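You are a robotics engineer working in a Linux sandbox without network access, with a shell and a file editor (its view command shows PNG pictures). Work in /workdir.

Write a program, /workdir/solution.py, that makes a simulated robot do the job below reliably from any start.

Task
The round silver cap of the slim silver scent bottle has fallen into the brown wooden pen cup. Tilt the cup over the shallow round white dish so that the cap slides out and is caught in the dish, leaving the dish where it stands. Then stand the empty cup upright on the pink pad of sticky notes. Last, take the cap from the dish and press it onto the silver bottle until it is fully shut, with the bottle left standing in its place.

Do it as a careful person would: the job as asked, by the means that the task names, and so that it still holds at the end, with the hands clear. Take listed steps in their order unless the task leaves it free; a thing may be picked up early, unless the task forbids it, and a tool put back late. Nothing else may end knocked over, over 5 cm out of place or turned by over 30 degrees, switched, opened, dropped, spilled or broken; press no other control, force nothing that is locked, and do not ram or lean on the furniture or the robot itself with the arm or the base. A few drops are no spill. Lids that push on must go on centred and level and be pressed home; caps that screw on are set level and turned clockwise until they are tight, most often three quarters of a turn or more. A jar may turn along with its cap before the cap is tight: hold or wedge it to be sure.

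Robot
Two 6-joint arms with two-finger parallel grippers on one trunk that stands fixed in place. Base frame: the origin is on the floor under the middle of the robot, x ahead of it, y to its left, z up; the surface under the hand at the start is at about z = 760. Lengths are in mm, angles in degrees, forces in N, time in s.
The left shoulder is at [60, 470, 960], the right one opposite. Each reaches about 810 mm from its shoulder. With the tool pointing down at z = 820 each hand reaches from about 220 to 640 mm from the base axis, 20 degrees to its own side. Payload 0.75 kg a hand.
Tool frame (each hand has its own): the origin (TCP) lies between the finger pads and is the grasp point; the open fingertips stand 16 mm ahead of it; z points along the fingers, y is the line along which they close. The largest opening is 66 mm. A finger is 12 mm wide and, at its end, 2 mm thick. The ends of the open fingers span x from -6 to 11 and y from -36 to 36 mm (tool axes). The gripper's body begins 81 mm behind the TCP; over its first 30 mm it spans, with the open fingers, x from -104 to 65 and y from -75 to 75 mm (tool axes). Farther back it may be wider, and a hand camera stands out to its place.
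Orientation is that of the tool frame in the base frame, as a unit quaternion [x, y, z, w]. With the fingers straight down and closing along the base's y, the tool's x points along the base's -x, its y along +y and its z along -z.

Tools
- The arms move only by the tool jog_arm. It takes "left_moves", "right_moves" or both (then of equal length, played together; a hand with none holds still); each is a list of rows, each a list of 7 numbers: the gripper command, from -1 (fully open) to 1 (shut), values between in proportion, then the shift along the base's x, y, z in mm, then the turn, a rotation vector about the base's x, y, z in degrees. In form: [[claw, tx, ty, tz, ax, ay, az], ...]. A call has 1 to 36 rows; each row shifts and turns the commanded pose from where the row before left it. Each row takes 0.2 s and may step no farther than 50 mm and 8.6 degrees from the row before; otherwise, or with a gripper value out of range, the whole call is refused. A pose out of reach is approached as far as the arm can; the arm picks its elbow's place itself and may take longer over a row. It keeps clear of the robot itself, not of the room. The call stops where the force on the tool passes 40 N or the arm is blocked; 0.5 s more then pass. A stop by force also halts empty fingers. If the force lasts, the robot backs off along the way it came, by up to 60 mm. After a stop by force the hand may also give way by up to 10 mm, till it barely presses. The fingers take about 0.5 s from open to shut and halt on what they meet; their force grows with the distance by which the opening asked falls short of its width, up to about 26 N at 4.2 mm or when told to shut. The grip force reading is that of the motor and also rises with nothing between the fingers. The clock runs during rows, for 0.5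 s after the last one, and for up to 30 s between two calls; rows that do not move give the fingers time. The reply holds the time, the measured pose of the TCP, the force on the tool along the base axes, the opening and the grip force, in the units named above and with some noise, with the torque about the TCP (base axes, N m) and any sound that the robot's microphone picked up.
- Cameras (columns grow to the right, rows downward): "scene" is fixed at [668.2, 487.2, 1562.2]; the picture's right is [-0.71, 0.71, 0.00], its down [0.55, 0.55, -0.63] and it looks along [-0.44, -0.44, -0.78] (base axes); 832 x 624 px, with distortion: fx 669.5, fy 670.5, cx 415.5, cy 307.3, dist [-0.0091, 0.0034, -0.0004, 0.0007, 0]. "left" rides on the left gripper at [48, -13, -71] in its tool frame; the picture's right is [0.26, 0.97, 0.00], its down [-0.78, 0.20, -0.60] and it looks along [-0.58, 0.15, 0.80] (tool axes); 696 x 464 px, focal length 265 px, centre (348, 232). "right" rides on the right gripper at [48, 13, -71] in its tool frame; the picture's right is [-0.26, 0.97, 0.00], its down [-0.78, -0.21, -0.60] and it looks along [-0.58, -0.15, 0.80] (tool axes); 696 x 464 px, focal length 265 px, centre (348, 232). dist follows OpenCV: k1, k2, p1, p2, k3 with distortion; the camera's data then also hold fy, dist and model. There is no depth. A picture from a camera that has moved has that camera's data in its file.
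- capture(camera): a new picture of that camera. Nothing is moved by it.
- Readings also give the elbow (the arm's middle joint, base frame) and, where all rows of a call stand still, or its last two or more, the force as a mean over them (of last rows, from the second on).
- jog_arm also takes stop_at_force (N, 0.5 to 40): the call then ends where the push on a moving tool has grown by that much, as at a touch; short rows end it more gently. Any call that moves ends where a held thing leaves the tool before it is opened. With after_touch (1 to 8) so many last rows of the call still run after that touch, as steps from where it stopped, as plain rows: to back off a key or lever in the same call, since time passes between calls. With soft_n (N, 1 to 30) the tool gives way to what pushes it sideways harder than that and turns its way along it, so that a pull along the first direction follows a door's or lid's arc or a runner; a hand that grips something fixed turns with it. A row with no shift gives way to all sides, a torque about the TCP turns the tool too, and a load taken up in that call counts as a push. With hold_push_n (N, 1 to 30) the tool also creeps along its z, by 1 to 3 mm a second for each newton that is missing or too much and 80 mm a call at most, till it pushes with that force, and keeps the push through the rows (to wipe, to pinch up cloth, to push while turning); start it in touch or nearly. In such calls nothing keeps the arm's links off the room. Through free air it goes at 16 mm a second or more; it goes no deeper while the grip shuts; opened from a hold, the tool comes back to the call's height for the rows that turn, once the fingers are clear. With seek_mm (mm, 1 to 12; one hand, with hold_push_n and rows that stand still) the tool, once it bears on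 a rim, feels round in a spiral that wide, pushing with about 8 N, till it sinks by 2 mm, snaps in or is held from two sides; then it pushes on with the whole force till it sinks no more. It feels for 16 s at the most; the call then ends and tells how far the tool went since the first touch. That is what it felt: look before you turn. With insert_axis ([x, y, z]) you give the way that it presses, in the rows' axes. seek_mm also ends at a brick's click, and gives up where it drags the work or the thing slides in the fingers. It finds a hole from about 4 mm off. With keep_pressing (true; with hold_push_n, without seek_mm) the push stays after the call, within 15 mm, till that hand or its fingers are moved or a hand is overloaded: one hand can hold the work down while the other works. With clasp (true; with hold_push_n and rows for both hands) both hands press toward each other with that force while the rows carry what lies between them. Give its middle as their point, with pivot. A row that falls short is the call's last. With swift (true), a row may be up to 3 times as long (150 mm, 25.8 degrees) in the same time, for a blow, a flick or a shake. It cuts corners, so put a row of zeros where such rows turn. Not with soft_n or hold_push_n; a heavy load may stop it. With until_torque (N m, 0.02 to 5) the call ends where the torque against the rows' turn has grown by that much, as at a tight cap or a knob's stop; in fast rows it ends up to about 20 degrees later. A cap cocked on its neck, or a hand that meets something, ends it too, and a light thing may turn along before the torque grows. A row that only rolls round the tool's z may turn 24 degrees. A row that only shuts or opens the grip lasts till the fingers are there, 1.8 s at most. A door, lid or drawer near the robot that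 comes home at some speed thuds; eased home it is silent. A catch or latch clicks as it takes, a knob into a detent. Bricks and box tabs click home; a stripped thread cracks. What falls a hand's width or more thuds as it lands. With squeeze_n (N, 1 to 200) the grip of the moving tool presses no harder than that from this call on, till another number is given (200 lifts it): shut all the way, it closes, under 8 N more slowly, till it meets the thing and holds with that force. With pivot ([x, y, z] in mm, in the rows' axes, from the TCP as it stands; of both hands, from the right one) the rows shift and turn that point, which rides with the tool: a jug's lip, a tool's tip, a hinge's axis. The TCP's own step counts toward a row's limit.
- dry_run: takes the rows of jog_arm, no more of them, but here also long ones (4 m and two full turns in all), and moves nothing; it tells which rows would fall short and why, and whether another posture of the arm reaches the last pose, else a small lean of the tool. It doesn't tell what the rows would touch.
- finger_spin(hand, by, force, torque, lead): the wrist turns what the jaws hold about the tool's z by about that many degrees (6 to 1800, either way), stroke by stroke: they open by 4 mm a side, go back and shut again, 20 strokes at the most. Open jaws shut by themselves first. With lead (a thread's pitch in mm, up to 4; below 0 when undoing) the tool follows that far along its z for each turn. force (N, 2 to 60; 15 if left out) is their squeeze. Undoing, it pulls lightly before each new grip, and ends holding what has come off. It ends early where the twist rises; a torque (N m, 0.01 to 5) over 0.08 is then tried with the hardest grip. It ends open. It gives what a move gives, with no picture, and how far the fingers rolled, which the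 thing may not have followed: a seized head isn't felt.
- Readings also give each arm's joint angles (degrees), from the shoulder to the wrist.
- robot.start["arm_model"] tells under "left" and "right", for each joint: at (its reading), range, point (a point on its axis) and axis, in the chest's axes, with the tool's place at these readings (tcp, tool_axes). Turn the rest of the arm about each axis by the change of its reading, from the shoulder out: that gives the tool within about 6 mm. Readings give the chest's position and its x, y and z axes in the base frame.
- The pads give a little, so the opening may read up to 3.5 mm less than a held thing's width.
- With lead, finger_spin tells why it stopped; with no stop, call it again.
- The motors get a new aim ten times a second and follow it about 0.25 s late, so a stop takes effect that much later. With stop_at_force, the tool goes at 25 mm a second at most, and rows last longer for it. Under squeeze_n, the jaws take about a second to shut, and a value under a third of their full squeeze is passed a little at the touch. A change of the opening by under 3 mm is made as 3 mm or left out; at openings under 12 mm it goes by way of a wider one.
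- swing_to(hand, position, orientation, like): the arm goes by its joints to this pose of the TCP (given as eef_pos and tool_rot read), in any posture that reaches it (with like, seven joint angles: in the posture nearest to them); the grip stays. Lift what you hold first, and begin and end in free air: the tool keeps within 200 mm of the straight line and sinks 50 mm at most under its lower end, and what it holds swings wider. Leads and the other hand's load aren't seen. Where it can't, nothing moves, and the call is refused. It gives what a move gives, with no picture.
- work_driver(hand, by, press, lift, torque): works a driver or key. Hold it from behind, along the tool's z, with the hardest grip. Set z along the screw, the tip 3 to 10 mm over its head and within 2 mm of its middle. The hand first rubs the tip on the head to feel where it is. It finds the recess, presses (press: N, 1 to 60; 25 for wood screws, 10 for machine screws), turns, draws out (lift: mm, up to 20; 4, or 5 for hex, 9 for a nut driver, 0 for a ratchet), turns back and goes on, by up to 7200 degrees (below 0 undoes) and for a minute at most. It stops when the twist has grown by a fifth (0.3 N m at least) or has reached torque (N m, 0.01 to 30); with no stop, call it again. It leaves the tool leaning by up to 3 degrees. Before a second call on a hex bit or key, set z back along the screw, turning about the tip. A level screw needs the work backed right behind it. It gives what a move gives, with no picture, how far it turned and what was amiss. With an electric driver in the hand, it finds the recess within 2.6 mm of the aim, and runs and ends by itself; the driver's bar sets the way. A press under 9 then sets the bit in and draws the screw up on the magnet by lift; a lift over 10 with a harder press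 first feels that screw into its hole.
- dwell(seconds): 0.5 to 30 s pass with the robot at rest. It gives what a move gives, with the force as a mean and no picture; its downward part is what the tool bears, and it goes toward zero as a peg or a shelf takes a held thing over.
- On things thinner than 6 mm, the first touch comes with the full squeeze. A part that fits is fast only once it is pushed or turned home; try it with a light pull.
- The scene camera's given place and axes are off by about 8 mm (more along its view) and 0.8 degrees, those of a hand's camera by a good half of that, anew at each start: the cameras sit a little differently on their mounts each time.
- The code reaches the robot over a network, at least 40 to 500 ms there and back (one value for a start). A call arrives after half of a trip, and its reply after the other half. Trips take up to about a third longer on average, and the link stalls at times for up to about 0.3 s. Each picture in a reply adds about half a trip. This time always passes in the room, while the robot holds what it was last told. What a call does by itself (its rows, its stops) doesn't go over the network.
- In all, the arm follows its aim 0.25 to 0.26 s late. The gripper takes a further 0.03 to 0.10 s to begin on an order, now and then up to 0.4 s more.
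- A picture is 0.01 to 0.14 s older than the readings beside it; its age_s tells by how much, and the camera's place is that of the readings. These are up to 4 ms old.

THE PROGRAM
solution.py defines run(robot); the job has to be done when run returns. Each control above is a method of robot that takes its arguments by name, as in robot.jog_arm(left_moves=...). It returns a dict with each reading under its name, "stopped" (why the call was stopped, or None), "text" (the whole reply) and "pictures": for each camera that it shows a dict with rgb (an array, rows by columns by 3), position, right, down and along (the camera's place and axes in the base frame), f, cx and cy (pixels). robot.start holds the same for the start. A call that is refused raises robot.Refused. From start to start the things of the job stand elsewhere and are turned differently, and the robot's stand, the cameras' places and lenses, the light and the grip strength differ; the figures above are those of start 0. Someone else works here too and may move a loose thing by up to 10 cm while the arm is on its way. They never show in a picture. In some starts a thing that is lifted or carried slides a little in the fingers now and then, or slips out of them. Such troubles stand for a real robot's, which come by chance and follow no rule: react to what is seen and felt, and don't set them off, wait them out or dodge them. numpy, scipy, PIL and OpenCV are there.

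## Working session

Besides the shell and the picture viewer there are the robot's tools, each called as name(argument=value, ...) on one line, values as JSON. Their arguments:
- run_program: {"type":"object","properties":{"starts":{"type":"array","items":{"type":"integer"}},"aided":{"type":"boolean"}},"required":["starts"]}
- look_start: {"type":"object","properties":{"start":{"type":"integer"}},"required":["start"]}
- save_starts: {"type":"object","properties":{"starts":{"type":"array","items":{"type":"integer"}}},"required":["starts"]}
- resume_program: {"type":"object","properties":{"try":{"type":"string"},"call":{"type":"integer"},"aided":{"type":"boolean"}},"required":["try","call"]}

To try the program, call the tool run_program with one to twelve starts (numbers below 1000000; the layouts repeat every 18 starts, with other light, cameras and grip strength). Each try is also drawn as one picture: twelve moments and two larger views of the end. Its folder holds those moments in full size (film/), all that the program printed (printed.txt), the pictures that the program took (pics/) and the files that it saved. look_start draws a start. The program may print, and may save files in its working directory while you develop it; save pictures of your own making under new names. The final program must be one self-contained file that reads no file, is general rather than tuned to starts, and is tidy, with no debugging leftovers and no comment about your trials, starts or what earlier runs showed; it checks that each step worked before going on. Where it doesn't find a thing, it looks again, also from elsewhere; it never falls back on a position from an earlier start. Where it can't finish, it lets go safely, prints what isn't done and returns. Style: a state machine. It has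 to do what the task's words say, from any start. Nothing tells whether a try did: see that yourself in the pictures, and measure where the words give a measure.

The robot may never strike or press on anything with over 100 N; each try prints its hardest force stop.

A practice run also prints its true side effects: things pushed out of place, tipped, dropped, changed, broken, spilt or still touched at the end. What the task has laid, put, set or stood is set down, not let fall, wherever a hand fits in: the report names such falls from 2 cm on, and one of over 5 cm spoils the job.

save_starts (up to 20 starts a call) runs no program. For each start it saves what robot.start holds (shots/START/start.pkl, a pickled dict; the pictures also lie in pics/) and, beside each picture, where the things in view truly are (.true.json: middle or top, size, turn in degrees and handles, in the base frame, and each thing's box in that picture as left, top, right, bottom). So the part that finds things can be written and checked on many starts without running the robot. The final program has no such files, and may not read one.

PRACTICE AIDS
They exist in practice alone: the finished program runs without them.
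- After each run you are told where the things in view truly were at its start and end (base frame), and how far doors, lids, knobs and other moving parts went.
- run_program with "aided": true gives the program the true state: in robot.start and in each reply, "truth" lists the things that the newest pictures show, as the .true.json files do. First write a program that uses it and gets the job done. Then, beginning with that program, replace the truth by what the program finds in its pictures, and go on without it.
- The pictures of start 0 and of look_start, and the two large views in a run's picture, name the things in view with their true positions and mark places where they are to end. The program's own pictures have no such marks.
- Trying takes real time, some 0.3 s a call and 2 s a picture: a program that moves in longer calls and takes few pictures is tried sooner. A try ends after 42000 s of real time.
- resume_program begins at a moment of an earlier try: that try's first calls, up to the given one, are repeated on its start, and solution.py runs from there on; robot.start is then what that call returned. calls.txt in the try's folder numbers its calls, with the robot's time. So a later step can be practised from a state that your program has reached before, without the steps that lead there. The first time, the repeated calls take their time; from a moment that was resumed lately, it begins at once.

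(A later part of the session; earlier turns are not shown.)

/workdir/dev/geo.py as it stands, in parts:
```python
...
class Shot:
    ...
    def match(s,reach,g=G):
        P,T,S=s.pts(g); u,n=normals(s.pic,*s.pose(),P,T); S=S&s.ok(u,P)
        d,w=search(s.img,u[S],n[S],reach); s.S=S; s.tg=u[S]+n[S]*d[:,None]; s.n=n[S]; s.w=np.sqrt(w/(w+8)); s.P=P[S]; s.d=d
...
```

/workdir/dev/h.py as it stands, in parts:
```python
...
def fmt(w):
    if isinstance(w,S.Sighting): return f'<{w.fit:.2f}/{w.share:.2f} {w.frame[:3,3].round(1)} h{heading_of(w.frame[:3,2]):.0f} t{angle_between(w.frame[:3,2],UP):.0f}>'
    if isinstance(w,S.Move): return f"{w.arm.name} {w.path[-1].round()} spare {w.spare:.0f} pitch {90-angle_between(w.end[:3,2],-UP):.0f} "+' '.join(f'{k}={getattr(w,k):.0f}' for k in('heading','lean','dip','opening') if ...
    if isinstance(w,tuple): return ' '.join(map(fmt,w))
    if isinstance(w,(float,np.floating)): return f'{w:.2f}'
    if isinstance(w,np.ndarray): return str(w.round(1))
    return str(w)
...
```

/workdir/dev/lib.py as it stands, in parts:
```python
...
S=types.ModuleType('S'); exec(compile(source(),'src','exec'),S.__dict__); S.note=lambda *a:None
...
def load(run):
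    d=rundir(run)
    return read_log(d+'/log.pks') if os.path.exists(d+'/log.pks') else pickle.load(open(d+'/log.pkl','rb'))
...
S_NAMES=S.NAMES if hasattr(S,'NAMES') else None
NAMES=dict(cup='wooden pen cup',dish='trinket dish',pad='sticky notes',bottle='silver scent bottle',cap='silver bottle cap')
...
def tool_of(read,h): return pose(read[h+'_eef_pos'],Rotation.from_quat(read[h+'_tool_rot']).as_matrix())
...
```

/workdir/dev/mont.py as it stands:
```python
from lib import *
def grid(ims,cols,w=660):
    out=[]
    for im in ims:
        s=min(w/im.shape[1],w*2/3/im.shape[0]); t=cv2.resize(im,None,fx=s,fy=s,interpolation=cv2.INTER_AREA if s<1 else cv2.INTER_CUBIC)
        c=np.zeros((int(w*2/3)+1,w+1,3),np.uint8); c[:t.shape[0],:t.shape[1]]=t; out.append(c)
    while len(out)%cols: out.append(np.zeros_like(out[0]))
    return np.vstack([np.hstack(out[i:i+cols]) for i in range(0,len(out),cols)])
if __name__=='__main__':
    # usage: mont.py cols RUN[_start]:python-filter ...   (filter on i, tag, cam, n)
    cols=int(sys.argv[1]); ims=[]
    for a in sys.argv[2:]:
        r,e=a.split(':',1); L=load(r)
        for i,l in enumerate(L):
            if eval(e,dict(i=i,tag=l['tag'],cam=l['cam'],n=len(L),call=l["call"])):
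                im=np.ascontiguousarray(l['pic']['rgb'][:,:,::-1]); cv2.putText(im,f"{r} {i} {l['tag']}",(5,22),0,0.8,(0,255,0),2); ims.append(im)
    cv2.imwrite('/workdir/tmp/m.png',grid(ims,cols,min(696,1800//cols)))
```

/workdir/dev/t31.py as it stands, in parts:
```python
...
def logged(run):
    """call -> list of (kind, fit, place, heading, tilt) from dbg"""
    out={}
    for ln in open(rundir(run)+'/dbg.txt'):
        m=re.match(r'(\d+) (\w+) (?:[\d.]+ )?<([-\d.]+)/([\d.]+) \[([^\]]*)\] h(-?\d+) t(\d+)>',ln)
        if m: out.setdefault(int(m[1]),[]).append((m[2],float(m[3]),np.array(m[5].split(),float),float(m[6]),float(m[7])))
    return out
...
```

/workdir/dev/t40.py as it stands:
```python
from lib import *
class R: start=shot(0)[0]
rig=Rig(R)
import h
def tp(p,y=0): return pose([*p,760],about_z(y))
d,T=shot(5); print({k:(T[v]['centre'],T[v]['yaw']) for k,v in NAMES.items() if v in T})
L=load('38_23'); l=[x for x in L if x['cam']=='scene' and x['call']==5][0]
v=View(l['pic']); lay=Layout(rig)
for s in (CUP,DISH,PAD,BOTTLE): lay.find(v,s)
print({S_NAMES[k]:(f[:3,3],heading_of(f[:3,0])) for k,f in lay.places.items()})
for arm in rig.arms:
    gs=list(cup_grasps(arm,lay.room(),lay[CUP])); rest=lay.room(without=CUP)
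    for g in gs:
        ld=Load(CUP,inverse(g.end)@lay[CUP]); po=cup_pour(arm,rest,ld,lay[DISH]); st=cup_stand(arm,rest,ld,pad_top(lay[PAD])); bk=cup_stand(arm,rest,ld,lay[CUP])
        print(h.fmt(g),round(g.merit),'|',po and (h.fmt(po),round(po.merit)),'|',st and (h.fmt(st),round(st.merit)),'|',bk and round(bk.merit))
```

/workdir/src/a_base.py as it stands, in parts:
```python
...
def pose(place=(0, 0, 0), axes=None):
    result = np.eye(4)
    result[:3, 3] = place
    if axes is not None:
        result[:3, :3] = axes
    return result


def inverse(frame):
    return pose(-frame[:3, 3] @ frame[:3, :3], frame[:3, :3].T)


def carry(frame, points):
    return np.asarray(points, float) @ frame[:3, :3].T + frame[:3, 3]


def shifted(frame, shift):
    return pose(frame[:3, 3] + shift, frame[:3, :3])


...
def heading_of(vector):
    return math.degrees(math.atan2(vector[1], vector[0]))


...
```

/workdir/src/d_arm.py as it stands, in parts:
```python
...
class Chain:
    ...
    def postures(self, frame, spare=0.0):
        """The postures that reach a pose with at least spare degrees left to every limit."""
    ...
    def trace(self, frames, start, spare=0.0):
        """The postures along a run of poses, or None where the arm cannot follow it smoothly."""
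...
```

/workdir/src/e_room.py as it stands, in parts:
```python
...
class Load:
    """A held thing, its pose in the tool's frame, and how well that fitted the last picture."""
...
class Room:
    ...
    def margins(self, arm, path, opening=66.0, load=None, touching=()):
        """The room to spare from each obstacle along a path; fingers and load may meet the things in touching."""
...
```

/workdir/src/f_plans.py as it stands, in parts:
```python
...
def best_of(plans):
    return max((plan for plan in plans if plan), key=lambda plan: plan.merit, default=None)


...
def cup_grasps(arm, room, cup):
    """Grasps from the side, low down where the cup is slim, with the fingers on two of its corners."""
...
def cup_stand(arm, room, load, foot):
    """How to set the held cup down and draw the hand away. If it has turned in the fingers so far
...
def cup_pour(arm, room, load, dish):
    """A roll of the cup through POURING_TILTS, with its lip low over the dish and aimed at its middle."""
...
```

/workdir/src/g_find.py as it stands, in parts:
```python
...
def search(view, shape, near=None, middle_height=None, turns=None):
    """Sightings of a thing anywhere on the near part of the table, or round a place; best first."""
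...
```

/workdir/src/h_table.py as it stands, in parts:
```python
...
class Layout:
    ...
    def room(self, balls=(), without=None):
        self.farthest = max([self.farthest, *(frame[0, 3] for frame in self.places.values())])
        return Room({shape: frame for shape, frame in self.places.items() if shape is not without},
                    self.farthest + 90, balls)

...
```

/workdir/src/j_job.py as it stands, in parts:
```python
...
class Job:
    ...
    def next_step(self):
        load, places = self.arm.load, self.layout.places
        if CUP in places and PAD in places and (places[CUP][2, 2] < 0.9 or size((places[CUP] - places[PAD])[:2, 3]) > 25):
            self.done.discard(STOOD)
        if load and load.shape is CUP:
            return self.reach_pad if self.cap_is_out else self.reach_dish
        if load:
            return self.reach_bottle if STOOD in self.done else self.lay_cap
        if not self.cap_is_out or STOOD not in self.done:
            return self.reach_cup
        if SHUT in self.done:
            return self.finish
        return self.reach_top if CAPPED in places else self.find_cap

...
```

View /workdir/runs/038_start23/film.png

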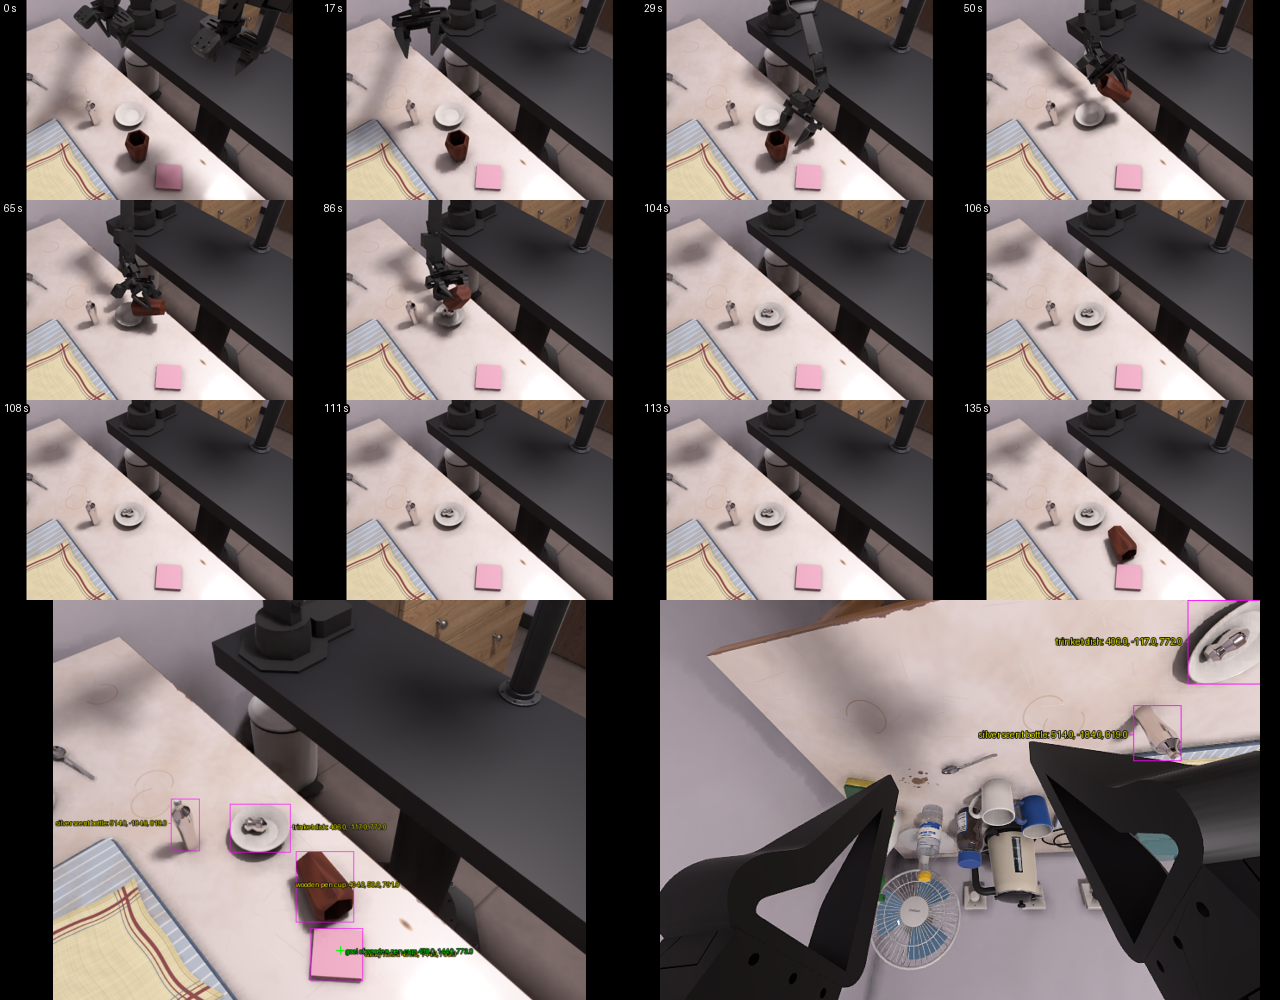

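```bash
cd /workdir/dev; cat >> t40.py <<'E'
print('--- put back')
arm=rig.arms[1]; g=best_of(cup_grasps(arm,lay.room(),lay[CUP])); ld=Load(CUP,shifted(inverse(g.end)@lay[CUP],[-6,1,-3])); rest=lay.room(without=CUP)
for z in (756,758,760): 
    p=cup_stand(arm,rest,ld,pose([482,4,z])); print(z,p and h.fmt(p))
print('--- left pour')
arm=rig.arms[0]; g=best_of(cup_grasps(arm,lay.room(),lay[CUP])); ld=Load(CUP,inverse(g.end)@lay[CUP])
of=S.feasible
def spy(arm,room,frames,opening,load=None,touching=(),least=0):
    el=[ (lambda p: round(p[0][2]) if p else None)(arm.postures(f,-100)) for f in frames]
    ok=[len(arm.postures(f,6)) for f in frames]
    m=None
    for st in arm.postures(frames[0],6):
        p=arm.trace(frames[1:],st,6)
        if p: m={str(S_NAMES.get(k,k)):round(v) for k,v in room.margins(arm,[st,*p],opening,load).items()},round(min(abs(q[4]) for q in [st,*p]))
    if all(e and e>45 for e in el): print(round(heading_of(frames[0][:3,2])),el,ok,m)
    return of(arm,room,frames,opening,load,touching,least)
S.feasible=spy
S.cup_pour(arm,rest,ld,lay[DISH])
E
python3 t40.py | sed -n '/--- put/,$p'
```

```text
--- put back
756 None
758 right [ 58.  51.  81.  87. -33. -62.] spare -1 pitch 33 heading=18 lean=0
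760 right [ 58.  51.  81.  87. -33. -62.] spare 1 pitch 33 heading=18 lean=0
--- left pour
-104 [61, 67, 68, 66, 65, 63, 59, 55, 48, 49] [0, 0, 0, 0, 0, 0, 0, 0, 0, 0] None
-104 [69, 71, 68, 65, 62, 58, 50, 46, 48, 49] [2, 2, 2, 0, 0, 0, 0, 0, 0, 0] None
-89 [65, 70, 71, 71, 70, 70, 68, 65, 62, 63] [0, 0, 0, 0, 0, 2, 1, 1, 0, 0] None
-89 [72, 73, 71, 69, 67, 65, 60, 59, 62, 63] [2, 2, 2, 2, 1, 1, 2, 0, 0, 0] None
-89 [75, 73, 67, 64, 59, 52, 54, 59, 62, 63] [2, 2, 1, 1, 2, 0, 0, 0, 0, 0] None
-74 [63, 67, 69, 69, 70, 70, 70, 70, 68, 70] [0, 0, 0, 0, 0, 2, 2, 1, 1, 1] None
-74 [70, 70, 69, 68, 67, 66, 64, 65, 68, 70] [2, 2, 2, 2, 2, 1, 1, 1, 1, 1] ({'table': 19, 'deck': 39, 'clutter': 142, 'dish': 4, 'pad': 102, 'bottle': 60}, 25)
-74 [72, 69, 65, 62, 59, 55, 60, 65, 68, 70] [2, 2, 2, 1, 1, 0, 2, 1, 1, 1] None
-59 [56, 58, 61, 62, 63, 65, 67, 68, 69, 71] [0, 0, 0, 0, 0, 0, 1, 1, 0, 0] None
-59 [56, 58, 61, 62, 63, 65, 67, 68, 69, 71] [0, 0, 0, 0, 0, 0, 1, 1, 0, 0] None
-59 [62, 61, 60, 61, 61, 62, 63, 65, 69, 71] [2, 0, 0, 0, 0, 0, 1, 0, 0, 0] None
-59 [62, 61, 60, 61, 61, 62, 63, 65, 69, 71] [2, 0, 0, 0, 0, 0, 1, 0, 0, 0] None
-59 [62, 59, 56, 54, 53, 52, 60, 65, 69, 71] [1, 1, 0, 0, 0, 0, 1, 0, 0, 0] None
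-59 [62, 59, 56, 54, 53, 52, 60, 65, 69, 71] [1, 1, 0, 0, 0, 0, 1, 0, 0, 0] None
-44 [63, 67, 69, 69, 70, 70, 70, 70, 68, 70] [0, 0, 0, 0, 0, 2, 2, 1, 1, 1] None
-44 [70, 70, 69, 68, 67, 66, 64, 65, 68, 70] [2, 2, 2, 2, 2, 1, 1, 1, 1, 1] ({'table': 19, 'deck': 44, 'clutter': 57, 'dish': 4, 'pad': 78, 'bottle': 11}, 25)
-44 [72, 69, 65, 62, 59, 55, 60, 65, 68, 70] [2, 2, 2, 1, 1, 0, 2, 1, 1, 1] None
-29 [65, 70, 71, 71, 70, 70, 68, 65, 62, 63] [0, 0, 0, 0, 0, 2, 1, 1, 0, 0] None
-29 [72, 73, 71, 69, 67, 65, 60, 59, 62, 63] [2, 2, 2, 2, 1, 1, 2, 0, 0, 0] None
-29 [75, 73, 67, 64, 59, 52, 54, 59, 62, 63] [2, 2, 1, 1, 2, 0, 0, 0, 0, 0] None
-14 [61, 67, 68, 66, 65, 63, 59, 55, 48, 49] [0, 0, 0, 0, 0, 0, 0, 0, 0, 0] None
-14 [69, 71, 68, 65, 62, 58, 50, 46, 48, 49] [2, 2, 2, 0, 0, 0, 0, 0, 0, 0] None
```

```bash
cd /workdir/dev; cat > t41.py <<'E'
import re,glob,numpy as np
np.set_printoptions(suppress=True,linewidth=220,precision=0)
V=lambda s:np.array([float(x) for x in s.replace(',',' ').split()])
for d in sorted(glob.glob('/workdir/runs/03[6-9]_*')+glob.glob('/workdir/runs/04*')):
    st='';arm='';out={};tr={}
    for ln in open(d+'/dbg.txt'):
        if m:=re.match(r'-- (\w+)',ln): st=m[1]
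        if m:=re.match(r'\d+ plan (\w)',ln):
            if st!='post_watcher': arm=m[1]
            else: w=m[1]
        for k,v in re.findall(r'(cup|dish|pad|bottle|cap) \[([-\d., ]+)\] t',ln.split('|')[-1]): tr[k]=V(v)
        if m:=re.match(r'\d+ find (\w+) <[\d./]+ \[(.*?)\]',ln):
            if m[1] in tr: out.setdefault('s'+m[1][:2],(V(m[2])-tr[m[1]])[:2])
        elif m:=re.match(r'\d+ (cup|pad|dish|bottle|capped|post) <([\d.]+)/[\d.]+ \[(.*?)\]',ln):
            k={'capped':'bottle','post':'bottle'}.get(m[1],m[1]); key=(w if m[1]=='post' else arm)+'_'+m[1]
            if k in tr and float(m[2])>.45:
                e=(V(m[3])-tr[k])[:2]
                if key not in out: out[key]=[e,e]
                out[key][1]=e
    sc=np.mean([v for k,v in out.items() if k[0]=='s'],0)
    print(d[-11:],'scene',sc,*[f"{k}{v[0]}" + (f"{v[1]}" if 'cup' in k else '') for k,v in out.items() if k[0]!='s'])
E
python3 t41.py
```

```text
/036_start0 scene [0. 1.] l_cup[8. 9.][7. 8.] l_pad[10.  5.] l_dish[-1.  3.] l_bottle[ 1. -4.] r_post[-1.  2.] l_capped[-2.  6.]
/036_start2 scene [-1. -1.] l_cup[ -9. -10.][-7. -8.] l_pad[-9. -6.] l_dish[ 0. -4.] r_dish[-0.  0.] l_bottle[-2. -7.] r_post[-5.  2.]
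/036_start6 scene [ -0. -18.] l_cup[7. 1.][6. 1.] l_pad[7. 4.] l_dish[-1. -3.] l_bottle[9. 4.] r_post[ 8. -5.] r_capped[-2.  2.]
/036_start8 scene [-10.  17.] l_cup[-2. -9.][-1. -4.] l_pad[ 0. -4.] l_dish[-2. -3.] l_bottle[-3. -9.] r_post[-3. 15.] r_capped[ 2. -8.]
037_start11 scene [10. -8.] r_cup[ 2. -6.][ 1. -6.] r_pad[-2. -0.] r_dish[0. 4.] r_bottle[2. 1.] l_post[ -6. -10.] r_capped[2. 5.]
037_start12 scene [-5.  9.] l_cup[4. 8.][3. 8.] l_pad[3. 5.] l_dish[2. 2.] r_bottle[-5.  5.] l_post[3. 1.] r_capped[-1.  7.]
037_start17 scene [ -0. -17.] l_cup[16. -3.][13.  6.] l_pad[18. 11.] l_dish[3. 4.] r_dish[-1.  3.] l_bottle[12.  8.] r_post[-9.  2.] r_capped[2. 2.]
/037_start2 scene [-1. -1.] l_cup[ -9. -10.][-7. -8.] l_pad[-10.  -6.] l_dish[ 0. -3.] r_dish[-1.  5.] l_bottle[-6. -8.] r_post[-3.  6.] r_capped[ 3. -1.]
/037_start3 scene [-0.  4.] l_cup[3. 4.][3. 2.] l_pad[6. 2.] l_dish[2. 8.] r_bottle[-1.  1.] l_post[-2. -1.] r_capped[6. 5.]
038_start19 scene [-9. -4.] l_cup[6. 5.][4. 6.] l_pad[-23.  11.] l_dish[-2. -6.] l_bottle[-7. -1.] r_post[0. 4.] r_capped[ 3. 10.]
038_start22 scene [ 5. -6.] l_cup[-3. -6.][-3. -5.] l_pad[-5. -3.] r_dish[-2.  2.] r_bottle[7. 6.] l_post[ 0. -7.] r_capped[-5.  7.]
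038_start23 scene [ 3. -3.] r_cup[  2. -30.][  3. -20.]
038_start25 scene [-9. -2.] l_cup[13.  7.][10.  5.] l_pad[8. 9.] l_dish[-2. -4.] l_bottle[  8. -17.] r_post[  0. -16.] r_capped[-5.  7.]
038_start27 scene [-8. -4.] l_cup[-4. -6.][-3. -4.] l_pad[-9. 28.] l_dish[ -6. -14.] r_bottle[ 9. -2.] l_post[-8. -7.] r_capped[-3. -4.]
038_start31 scene [4. 1.] l_cup[  4. -11.][ 2. -8.] l_pad[-10.  -6.] l_dish[ 2. -2.] r_post[3. 8.] l_bottle[-6. -5.] r_capped[-4. -5.]
038_start32 scene [ 3. 14.] l_cup[3. 5.][6. 2.] l_pad[2. 3.] l_dish[-1.  8.] l_bottle[18.  3.]
038_start33 scene [-14.   9.] l_cup[1. 0.][2. 2.] l_pad[-1.  0.] l_dish[-1. -0.] l_bottle[ 1. -0.] r_post[-22.   6.] r_capped[10.  7.]
038_start34 scene [-6.  6.] l_cup[22.  8.][14.  6.] l_pad[8. 0.] l_dish[-2. -2.] r_bottle[-11.  -3.] l_post[-6. 11.]
```

```bash
cd /workdir/dev; cat > t42.py <<'E'
from t31 import *
V=lambda s:np.array([float(x) for x in s.replace(',',' ').split()])
rows=[]
for d in sorted(glob.glob('/workdir/runs/03[6-9]_*')):
    run=d.split('/')[-1].replace('start',''); L=load(run); lg=logged(run); txt=open(d+'/dbg.txt').read()
    l=[x for x in L if x['tag']=='reach_dish' and x['cam']!='scene'][-1]; h=l['cam']; e=lg[l['call']][0]
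    ld=inverse(tool_of(l['read'],h))@pose(e[2],aim(e[3],e[4]-90))
    out=[]
    for x in L:
        if x['tag']=='pour' and x['cam']=='scene':
            t={q['name']:q for q in x['truth']}
            if NAMES['cup'] in t: out.append((carry(tool_of(x['read'],h)@ld,UP*52.5)-t[NAMES['cup']]['centre']))
    m=re.findall(r'\d+ cup <[\d./]+ \[(.*?)\].*\| cup \[(.*?)\]',txt)[3]; hc=(V(m[0])-V(m[1]))[:2]
    m=re.search(r'find cup <[\d./]+ \[(.*?)\]',txt); m2=re.search(r'\| cup \[(.*?)\]',txt); sc=(V(m[1])-V(m2[1]))[:2]
    cap=re.search(r'glitter.*cap \[(.*?)\].*dish \[(.*?)\]',txt)
    print(run,h[0],'scene',sc.round(),'hand',hc.round(),'pour',*[o.round() for o in out],'cap',(V(cap[1])-V(cap[2]))[:2])
    rows.append((sc,hc,out[1][:2]))
R=np.array(rows)
for w in(0,.3,.5,.7,1): e=R[:,0]*(1-w)+R[:,1]*w-R[:,2]; print(w,np.sqrt((e**2).sum(1).mean()).round(1),np.linalg.norm(e,axis=1).max().round())
E
python3 t42.py; grep -h -A8 'stand_cup' ../runs/038_start19/dbg.txt ../runs/038_start27/dbg.txt | cut -c1-200
```

```text
036_0 l scene [ 0. -0.] hand [7. 8.] pour [9. 5. 3.] [8. 7. 1.] [8. 8. 1.] cap [-12.  11.]
036_2 l scene [-1.  0.] hand [-7. -8.] pour [-8. -2. -5.] [-8. -2. -6.] [-10.  -5.  -6.] cap [-18.  14.]
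036_6 l scene [  1. -17.] hand [6. 1.] pour [5. 6. 5.] [7. 8. 5.] [8. 8. 3.] cap [9. 9.]
036_8 l scene [-9. 14.] hand [-1. -4.] pour [-6. -8. -3.] [-6. -6. -1.] [-6. -8. -1.] cap [ -4. -12.]
037_11 r scene [ 9. -3.] hand [ 1. -6.] pour [-3. -7.  0.] [-3. -5. -0.] [-2. -5. -1.] cap [ -3. -16.]
037_12 l scene [-4.  9.] hand [3. 8.] pour [ 5.  5. -1.] [ 3.  4. -1.] [ 5.  3. -2.] cap [21. 23.]
037_17 l scene [ -1. -12.] hand [13.  6.] pour [ 9. 21. -1.] [ 8. 20. -1.] [ 9. 20. -3.] cap [-17.   2.]
037_2 l scene [-1.  0.] hand [-7. -8.] pour [ -9. -10.  -2.] [-9. -9. -1.] [ -9. -10.  -3.] cap [-19.  15.]
037_3 l scene [0. 4.] hand [3. 2.] pour [ 2. -6.  2.] [ 3. -6.  6.] [ 4. -3.  9.] cap [-21.   3.]
038_19 l scene [-8. -2.] hand [4. 6.] pour [-7. 13. -8.] [ -6.  12. -10.] [ -1.  13. -10.] cap [-10.  -2.]
038_22 l scene [ 4. -5.] hand [-3. -5.] pour [-4. -2.  4.] [-4. -2.  1.] [-5. -3.  1.] cap [10. -1.]
038_23 r scene [ 3. -3.] hand [  3. -20.] pour [ 17. -17.   1.] [ 17. -16.   3.] [ 20. -17.   2.] cap [  1. -13.]
038_25 l scene [-6. -3.] hand [10.  5.] pour [12.  5.  3.] [11.  6.  4.] [12.  7.  2.] cap [ 2. 14.]
038_27 l scene [-5. -3.] hand [-3. -4.] pour [12.  7. -4.] [12.  7. -3.] [13.  6. -5.] cap [-9. -5.]
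038_31 l scene [ 6. -0.] hand [ 2. -8.] pour [-9. -4. -5.] [-11.  -5.  -5.] [-14.  -6.  -5.] cap [-13.  18.]
038_32 l scene [ 5. 16.] hand [6. 2.] pour [13.  5.  7.] [11.  5.  7.] [13.  8.  7.] cap [-15. -17.]
038_33 l scene [-11.   8.] hand [2. 2.] pour [1. 1. 1.] [ 2.  2. -1.] [ 1.  2. -1.] cap [-13.  -8.]
038_34 l scene [-5.  7.] hand [14.  6.] pour [ 9. 19. -2.] [10. 19. -3.] [13. 22. -2.] cap [-22. -13.]
0 17.0 33.0
0.3 13.7 27.0
0.5 11.8 23.0
0.7 10.3 19.0
1 9.2 18.0
-- stand_cup 49 96.6
50 load <1.30/0.47 [359.4 519.6 805.2] h-102 t4> [-4.5  1.1 -0.6] [ 1.1 -4.1  0.8] 53.80 | cup [376.0, 506.0, 853.0] t4
50 pad <1.11/0.53 [345.  573.  768.1] h-81 t3> | pad [368.0, 562.0, 765.0] t0 cup [376.0, 506.0, 853.0] t4
53 load <1.34/0.46 [345.4 572.8 798. ] h-80 t3> [-1.  -1.1 -0.2] [ 0.1 -0.3 -0.2] 53.80 | cup [363.0, 560.0, 846.0] t2
53 pad <1.08/0.25 [345.9 572.4 764.2] h-57 t2> | pad [368.0, 562.0, 765.0] t0 cup [363.0, 560.0, 846.0] t2
56 load <1.24/0.46 [344.5 573.3 785.6] h-79 t3> [-0.6 -0.8 -0.1] [ 0.  0. -0.] 53.80 | cup [362.0, 560.0, 833.0] t2
56 pad <1.09/0.40 [348.1 575.9 764.3] h-38 t3> | pad [368.0, 562.0, 765.0] t0 cup [362.0, 560.0, 833.0] t2
58 load <1.17/0.46 [345.  572.6 781.2] h-85 t3> [1.  1.1 0.4] [ 0.  -0.1  0.2] 53.80 | cup [362.0, 559.0, 829.0] t2
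58 pad <1.17/0.48 [348.6 576.  764.2] h-42 t3> | pad [368.0, 562.0, 765.0] t0 cup [362.0, 559.0, 829.0] t2
--
-- stand_cup 46 105.2
47 load <1.19/0.59 [371.3 307.5 800.7] h-85 t0> [-0.1  0.3  0.7] [-0.2 -0.1 -0.2] 55.20 | cup [380.0, 289.0, 848.0] t4
47 pad <1.10/0.43 [415.4 362.4 763.1] h-28 t2> | pad [424.0, 334.0, 765.0] t0 cup [380.0, 289.0, 848.0] t4
50 load <1.21/0.59 [414.4 362.7 791.9] h-22 t3> [ 0.4 -0.4 -0.8] [ 0.   0.1 -0. ] 55.20 | cup [425.0, 344.0, 839.0] t4
50 pad <1.02/0.25 [415.7 359.  764.6] h-41 t1> | pad [424.0, 334.0, 765.0] t0 cup [425.0, 344.0, 839.0] t4
52 load <1.11/0.59 [415.3 362.2 779.1] h-26 t3> [0.  0.1 0.2] [ 0. -0. -0.] 55.20 | cup [426.0, 343.0, 826.0] t4
52 pad <0.94/0.33 [418.2 358.4 764.2] h-94 t3> | pad [424.0, 334.0, 765.0] t0 cup [426.0, 343.0, 826.0] t4
54 load <1.14/0.59 [417.9 361.9 777.8] h-41 t2> [-0.4 -1.1  0.3] [ 0.1 -0.2 -0.3] 55.20 | cup [427.0, 343.0, 824.0] t4
54 pad <0.97/0.35 [418.8 359.7 764.2] h-112 t2> | pad [424.0, 334.0, 765.0] t0 cup [427.0, 343.0, 824.0] t4
```

```bash
cd /workdir; sed -n '/stand_cup/,$p' runs/038_start34/dbg.txt | cut -c1-190 | head -75
```

```text
-- stand_cup 48 123.5
49 load <1.25/0.55 [320.  442.2 802.2] h72 t1> [-1.5  0.  -0.5] [-0.  -1.   0.2] 53.80 | cup [309.0, 437.0, 849.0] t1
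49 pad <0.73/0.58 [309.7 380.4 755.6] h63 t3> | pad [302.0, 380.0, 765.0] t0 cup [309.0, 437.0, 849.0] t1
51 load <1.15/0.56 [309.7 382.3 786. ] h60 t3> [-0.  -0.4  0.2] [ 0.2 -0.1 -0.3] 53.80 | cup [298.0, 378.0, 834.0] t1
51 pad <1.30/0.38 [313.7 384.1 764. ] h68 t2> | pad [302.0, 380.0, 765.0] t0 cup [298.0, 378.0, 834.0] t1
53 load <1.12/0.55 [310.5 380.3 774.7] h66 t2> [-0.2 -0.   0.2] [-0.1  0.1  0. ] 53.80 | cup [299.0, 376.0, 823.0] t1
53 pad <0.60/0.42 [309.6 379.2 755.5] h89 t2> | pad [302.0, 380.0, 765.0] t0 cup [299.0, 376.0, 823.0] t1
57 load <1.08/0.52 [310.8 381.  773.9] h74 t2> [-3.4  0.5 -3.3] [-0.6  0.9  0.6] 52.90 | cup [298.0, 376.0, 822.0] t0
57 pad <0.66/0.51 [308.5 377.1 754.5] h95 t2> | pad [302.0, 380.0, 765.0] t0 cup [298.0, 376.0, 822.0] t0
   [call 58 jog_arm stopped in row 3 (left hand): the force on the tool passed its limit at 48 N (the readings are from after the stop); the commanded pose is now the measured one [] ]
Setback in stand_cup: the left arm was stopped (stopped in row 3 (left hand): the force on the tool passed its limit at 48 N (the readings are from after the stop); the commanded pose is now
-- recover 58 140.2
-- survey 62 154.2
63 moved [] | cup [315.0, 472.0, 1096.0] t54 dish [355.0, 47.0, 772.0] t0 pad [302.0, 380.0, 765.0] t0 bottle [420.0, -135.0, 819.0] t0 cap [333.0, 34.0, 785.0] t105
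-- reach_pad 63 154.2
63 plan left [ -18.   28.  135. -119.  -63.   19.] spare 10 pitch 34 heading=-93 lean=0 | 
67 moved [] | cup [305.0, 430.0, 863.0] t13 dish [355.0, 47.0, 772.0] t0 pad [302.0, 380.0, 765.0] t0 bottle [420.0, -135.0, 819.0] t0 cap [333.0, 34.0, 785.0] t105
-- stand_cup 67 167.4
68 load <1.31/0.62 [316.5 445.4 816.7] h-84 t11> [-1.6 -0.9 -4.7] [ 0.3 12.1 -1.3] 52.10 | cup [305.0, 430.0, 863.0] t13
68 pad <1.20/0.83 [319.1 381.6 766.2] h85 t2> | pad [302.0, 380.0, 765.0] t0 cup [305.0, 430.0, 863.0] t13
71 load <1.27/0.62 [318.4 380.7 796.6] h77 t3> [-0.9  0.4 -0.6] [ 0.  -0.2 -0. ] 52.10 | cup [304.0, 376.0, 845.0] t1
71 pad <1.35/0.57 [314.9 385.  763.5] h61 t2> | pad [302.0, 380.0, 765.0] t0 cup [304.0, 376.0, 845.0] t1
73 load <1.28/0.61 [315.2 385.9 781.5] h53 t1> [ 0.2 -0.1  0.1] [0.  0.2 0.1] 52.10 | cup [302.0, 380.0, 830.0] t0
73 pad <1.19/0.71 [315.3 385.5 763.2] h57 t1> | pad [302.0, 380.0, 765.0] t0 cup [302.0, 380.0, 830.0] t0
75 load <1.15/0.63 [315.  385.6 776.2] h64 t2> [0.1 0.  0.4] [-0.1 -0.1 -0. ] 52.10 | cup [301.0, 380.0, 826.0] t0
75 pad <1.18/0.64 [315.5 385.7 762.8] h55 t1> | pad [302.0, 380.0, 765.0] t0 cup [301.0, 380.0, 826.0] t0
79 stood <1.18/1.00 [323.5 384.6 777. ] h84 t3> [-0.6 -7.9  4.2] 1.83 | cup [303.0, 380.0, 822.0] t0 pad [302.0, 380.0, 765.0] t0
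-- find_cap 79 187.8
79 plan left [54. 30. 89. -0. 56. -0.] spare 39 pitch 85  | 
Setback in find_cap: the left arm has no free way.
-- recover 79 187.8
-- survey 84 205.2
85 moved [] | cup [303.0, 380.0, 822.0] t0 dish [355.0, 47.0, 772.0] t0 pad [302.0, 380.0, 765.0] t0 bottle [420.0, -135.0, 819.0] t0 cap [333.0, 34.0, 785.0] t105
-- find_cap 85 205.2
85 plan left [54. 30. 89. -0. 56. -0.] spare 39 pitch 85  | 
87 dish <0.83/0.83 [352.5  45.  765.5] h63 t4> | dish [355.0, 47.0, 772.0] t0
87 cap 0.92 <0.64/0.93 [356.6  13.7 776.7] h133 t68> | cap [333.0, 34.0, 785.0] t105
-- reach_cap 87 212.3
87 plan right [ 63.  48.  67.  -8.  55. -62.] spare 0 pitch 78 opening=35 | 
-- take_cap 90 230.3
91 cap <0.34/1.00 [355.   24.8 761.2] h136 t67> 1.34 | cap [333.0, 34.0, 785.0] t105
91 other <0.39/1.00 [330.9  19.7 770.8] h49 t97> 1.39 | 
94 cap <0.30/1.00 [354.9  24.3 766.8] h137 t68> 1.14 | cap [335.0, 36.0, 784.0] t101
96 cap <0.22/1.00 [358.3  23.6 769.1] h137 t69> 0.95 | cap [339.0, 37.0, 782.0] t95
102 cap <0.24/0.99 [359.9  24.6 770.6] h139 t67> 1.11 | cap [343.0, 38.0, 780.0] t90
106 load <0.39/0.93 [363.   26.7 778.8] h167 t27> [-0.4 -1.7 19.8] [  2.4 -44.8  -2.4] 21.60 | cap [344.0, 32.0, 809.0] t89
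-- reach_bottle 106 250.9
106 plan right [ 29.  18. 127. -59. -40.  33.] spare 54 pitch 25 heading=67 | 
110 load <0.45/0.90 [ 423.  -200.5  887.4] h-119 t30> [ 2.5 -1.7 12.1] [  1.9 -46.3  -1.9] 21.30 | cap [425.0, -209.0, 919.0] t138
110 bottle <0.85/0.86 [ 409.  -138.4  753.9] h72 t4> [ 11.5 -69.5  16.9] | [  5. -74. 140.] t138 b0
-- post_watcher 110 262.2
110 plan left [ 76.  40.  75. -57.  42.  83.] spare 6 pitch 40  | 
113 post <0.64/1.00 [ 414.5 -124.4  754. ] h27 t6> | 
-- bring_cap_over 113 275.8
Setback in bring_cap_over: the right arm cannot make a straight move.
-- recover 113 275.8
-- survey 120 301.3
121 moved [] | cup [303.0, 380.0, 822.0] t0 dish [355.0, 46.0, 772.0] t0 pad [302.0, 380.0, 765.0] t0 bottle [420.0, -135.0, 819.0] t0 cap [267.0, -468.0, 1070.0] t103
-- reach_bottle 121 301.3
-- lay_cap 121 301.3
Setback in lay_cap: the cap cannot be laid in the dish.
-- recover 121 301.3
-- survey 121 301.3
122 moved [] | cup [303.0, 380.0, 822.0] t0 dish [355.0, 46.0, 772.0] t0 pad [302.0, 380.0, 765.0] t0 bottle [420.0, -135.0, 819.0] t0 cap [267.0, -468.0, 1070.0] t103
-- reach_bottle 122 301.3
-- lay_cap 122 301.3
Setback in lay_cap: the cap cannot be laid in the dish.
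-- recover 122 301.3
-- survey 122 301.3
123 moved [] | cup [303.0, 380.0, 822.0] t0 dish [355.0, 46.0, 772.0] t0 pad [302.0, 380.0, 765.0] t0 bottle [420.0, -135.0, 819.0] t0 cap [267.0, -468.0, 1070.0] t103
-- reach_bottle 123 301.3
-- lay_cap 123 301.3
Setback in lay_cap: the cap cannot be laid in the dish.
-- recover 123 301.3
-- survey 123 301.3
```

```bash
cd /workdir; sed -n '/find_cap/,$p' runs/038_start32/dbg.txt | cut -c1-210 | head -50
```

```text
-- find_cap 59 110.1
59 plan left [42. 37. 77. -0. 62. -0.] spare 39 pitch 85  | 
63 dish <0.99/0.90 [470.2 102.6 760.2] h4 t2> | dish [471.0, 95.0, 772.0] t0
63 cap 0.89 <0.89/1.00 [457.5  86.5 807.8] h-142 t178> | cap [456.0, 78.0, 787.0] t180
-- reach_cap 63 120.1
63 plan left [29. 46. 86. 62. 50. 65.] spare -0 pitch 44 opening=35 | 
-- take_cap 66 135.9
67 cap <1.05/1.00 [462.9  80.6 813.4] h-155 t175> 1.34 | cap [456.0, 78.0, 787.0] t180
67 other <1.05/1.00 [462.9  80.6 813.4] h-155 t175> 1.34 | 
69 cap <0.98/1.00 [463.6  80.8 813.4] h-153 t175> 1.25 | cap [456.0, 78.0, 787.0] t180
71 cap <0.91/1.00 [464.   80.5 812.6] h-157 t176> 1.18 | cap [456.0, 78.0, 787.0] t180
73 cap <0.92/0.96 [464.4  80.8 812.8] h-169 t175> 1.09 | cap [456.0, 78.0, 787.0] t180
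77 load <0.95/0.68 [465.6  79.6 845.5] h-165 t175> [-0.9 -0.1  1. ] [0.3 0.  0.3] 23.50 | cap [458.0, 76.0, 821.0] t180
-- reach_bottle 77 145.9
-- lay_cap 77 145.9
77 plan left [  32.   39.   98. -101.  -30.   70.] spare 4 pitch 45 heading=285 dip=0 | 
   [REFUSED swing_to it found no way there; nothing moved [ 30.7  22.1   0.   81.8 -82.2 -10.7 110.3] ]
   [REFUSED swing_to it found no way there; nothing moved [ 30.9  21.2   0.   83.1 -94.6 -18.7 111.4] ]
   [REFUSED swing_to it found no way there; nothing moved [  31.1   20.3    0.    84.4 -107.   -26.7  112.5] ]
82 load <0.82/0.77 [458.4 123.  831.6] h-70 t96> [-0.1 -0.4  1.6] [-4.6  6.4 -3.9] 23.50 | cap [447.0, 100.0, 830.0] t90
82 dish <0.77/0.84 [487.4  99.9 762. ] h13 t1> | dish [471.0, 95.0, 772.0] t0
85 load <0.86/0.71 [482.3 120.3 802.3] h-80 t85> [-0.3  0.2 -1.6] [ 2.9 -5.6  2.5] 23.50 | cap [469.0, 94.0, 803.0] t84
85 dish <0.78/0.85 [486.6  99.9 762.3] h21 t2> | dish [471.0, 95.0, 772.0] t0
87 load <0.73/0.68 [481.8 119.5 790.8] h-76 t89> [ 0.5 -0.2 -0.6] [ 1.1 -0.5  1.1] 23.50 | cap [471.0, 94.0, 789.0] t90
87 dish <0.93/0.71 [486.6 101.4 763.1] h62 t2> | dish [471.0, 95.0, 772.0] t0
89 load <0.86/0.68 [480.6 120.  787.7] h-75 t90> [ 0.1  0.1 -0. ] [-0.1 -0.  -0.1] 23.50 | cap [470.0, 94.0, 786.0] t90
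89 dish <0.92/0.67 [487.1 101.2 763.5] h72 t2> | dish [471.0, 95.0, 772.0] t0
-- find_cap 92 176.2
92 plan left [42. 35. 79. -0. 61. -0.] spare 39 pitch 85  | 
96 dish <0.91/0.74 [470.9 103.4 759.5] h1 t2> | dish [471.0, 95.0, 772.0] t0
96 cap 0.89 <0.78/1.00 [466.8 121.7 781.1] h-76 t90> | cap [472.0, 94.0, 780.0] t90
-- reach_cap 96 185.4
96 plan left [ 43.  52.  60.  -2.  67. -33.] spare 3 pitch 88 opening=42 | 
-- take_cap 98 191.2
99 cap <0.68/1.00 [466.  119.5 784.3] h-77 t90> 1.53 | cap [472.0, 94.0, 780.0] t90
99 other <0.68/1.00 [466.  119.5 784.4] h-77 t90> 1.52 | 
101 cap <0.79/1.00 [466.9 119.4 783.4] h-76 t90> 1.53 | cap [472.0, 94.0, 780.0] t90
104 cap <0.87/1.00 [467.4 119.3 783. ] h-76 t91> 1.61 | cap [472.0, 94.0, 780.0] t90
109 cap <0.88/1.00 [467.9 119.2 782.8] h-76 t90> 1.61 | cap [472.0, 94.0, 780.0] t90
113 load <0.83/0.75 [468.  119.  814.6] h-75 t89> [ 0.6 -0.3  0.1] [ 0.  -1.1 -1.2] 23.80 | cap [471.0, 94.0, 813.0] t90
-- reach_bottle 113 204.5
113 plan left [ 48.  52.  79. -46. -50.  32.] spare 48 pitch 1 heading=278 | 
117 load <0.68/0.74 [438.3 -29.2 856.4] h-83 t19> [ 0.4 -0.2  1.5] [0.  1.1 1.3] 23.80 | cap [421.0, -43.0, 874.0] t19
117 bottle <0.74/0.38 [ 442.5 -112.8  761.6] h-12 t3> [-10.6  85.  -21.8] | [-3. 73. 95.] t19 b0
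-- post_watcher 117 216.0
117 plan right [ 62.   4. 134.  81. -24. -58.] spare 24 pitch 40  | 
122 post <0.33/1.00 [435.3 -97.2 763.7] h31 t8> | 
-- bring_cap_over 122 227.6
125 load <0.83/0.74 [460.8 -85.  901.4] h-72 t19> [-0.2 -0.2 -0.3] [-0.   0.1 -0.1] 23.80 | cap [444.0, -98.0, 917.0] t19
125 bottle <0.84/0.46 [ 436.  -113.7  766.1] h9 t3> [18.1 27.6 18.8] | [ 20.  18. 138.] t19 b0
```

```bash
cd /workdir; sed -n '/^125 bottle/,$p' runs/038_start32/dbg.txt | cut -c1-260 | head -24; cd dev; python3 mont.py 3 "38_32:call in (117,122,125)" "38_34:call in (87,91,94)"
```

```text
125 bottle <0.84/0.46 [ 436.  -113.7  766.1] h9 t3> [18.1 27.6 18.8] | [ 20.  18. 138.] t19 b0
-- hook_cap 125 233.7
134 load <0.80/0.75 [ 445.  -117.4  893.5] h-70 t17> [0.1 0.1 0.1] [ 0.   0.1 -0.1] 23.80 | cap [428.0, -130.0, 910.0] t17
134 bottle <0.67/0.44 [ 433.7 -111.9  764.5] h3 t4> [ 3.7 -5.9 12.4] | [  4. -14. 131.] t17 b0
138 load <0.78/0.74 [ 444.  -114.3  888.2] h-70 t17> [-0.  -0.  -0.2] [0.  0.1 0.1] 23.80 | cap [427.0, -127.0, 905.0] t17
138 bottle <0.64/0.47 [ 434.8 -111.9  764.1] h-3 t4> [ 2.  -2.1  7.5] | [  3. -11. 126.] t17 b0
150 load <0.63/0.74 [ 441.6 -111.5  877.7] h-68 t16> [-0.1  0.1  0.1] [-0.  -0.4 -0.2] 23.80 | cap [424.0, -124.0, 895.0] t16
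    0.3,0.8,8.3(0) -1.3,0.4,7.5(0) -1.4,0.5,6.1(0) -1.1,0.5,5.4(1) -1.1,0.4,4.3(1) -0.9,0.5,2.6(1) -0.8,0.6,1.5(1) -0.5,0.8,-0.6(0) -0.3,0.8,-1.7(1) -0.4,0.6,-2.6(1) -0.5,0.5,-2.7(3) -0.5,0.1,-2.9(4)
150 hooked [-0.5  0.8 -3. ] [0. 0. 0.] | [  0.  -8. 116.] t16 b0
-- level_cap 150 253.9
151 level [-2.2  0.2 -3.4] | [ -1.  -8. 117.] t12 b1
152 level [-0.5  0.3 -3.9] | [  0.  -6. 117.] t8 b0
153 level [ 1.   0.7 -4. ] | [  1.  -5. 118.] t4 b1
154 level [ 0.1  0.5 -3.9] | [  0.  -4. 118.] t1 b0
-- reach_top 159 271.2
159 plan right [45. 28. 84.  0. 57. -0.] spare 47 pitch 78  | 
-- press_cap 164 286.5
165 capped <0.41/1.00 [ 433.5 -124.1  767.2] h169 t3> 0.54 1.00 0.53 | [  0. -11. 111.] t34 b0
Setback in press_cap: the cap is not seen on the bottle.
-- recover 165 286.5
-- survey 168 297.8
169 moved [] | cup [382.0, 324.0, 822.0] t0 dish [471.0, 95.0, 772.0] t0 pad [380.0, 324.0, 765.0] t0 bottle [424.0, -116.0, 819.0] t0 cap [424.0, -127.0, 890.0] t34
-- reach_top 169 297.8
169 plan right [45. 28. 84.  0. 57. -0.] spare 47 pitch 78  | 
```

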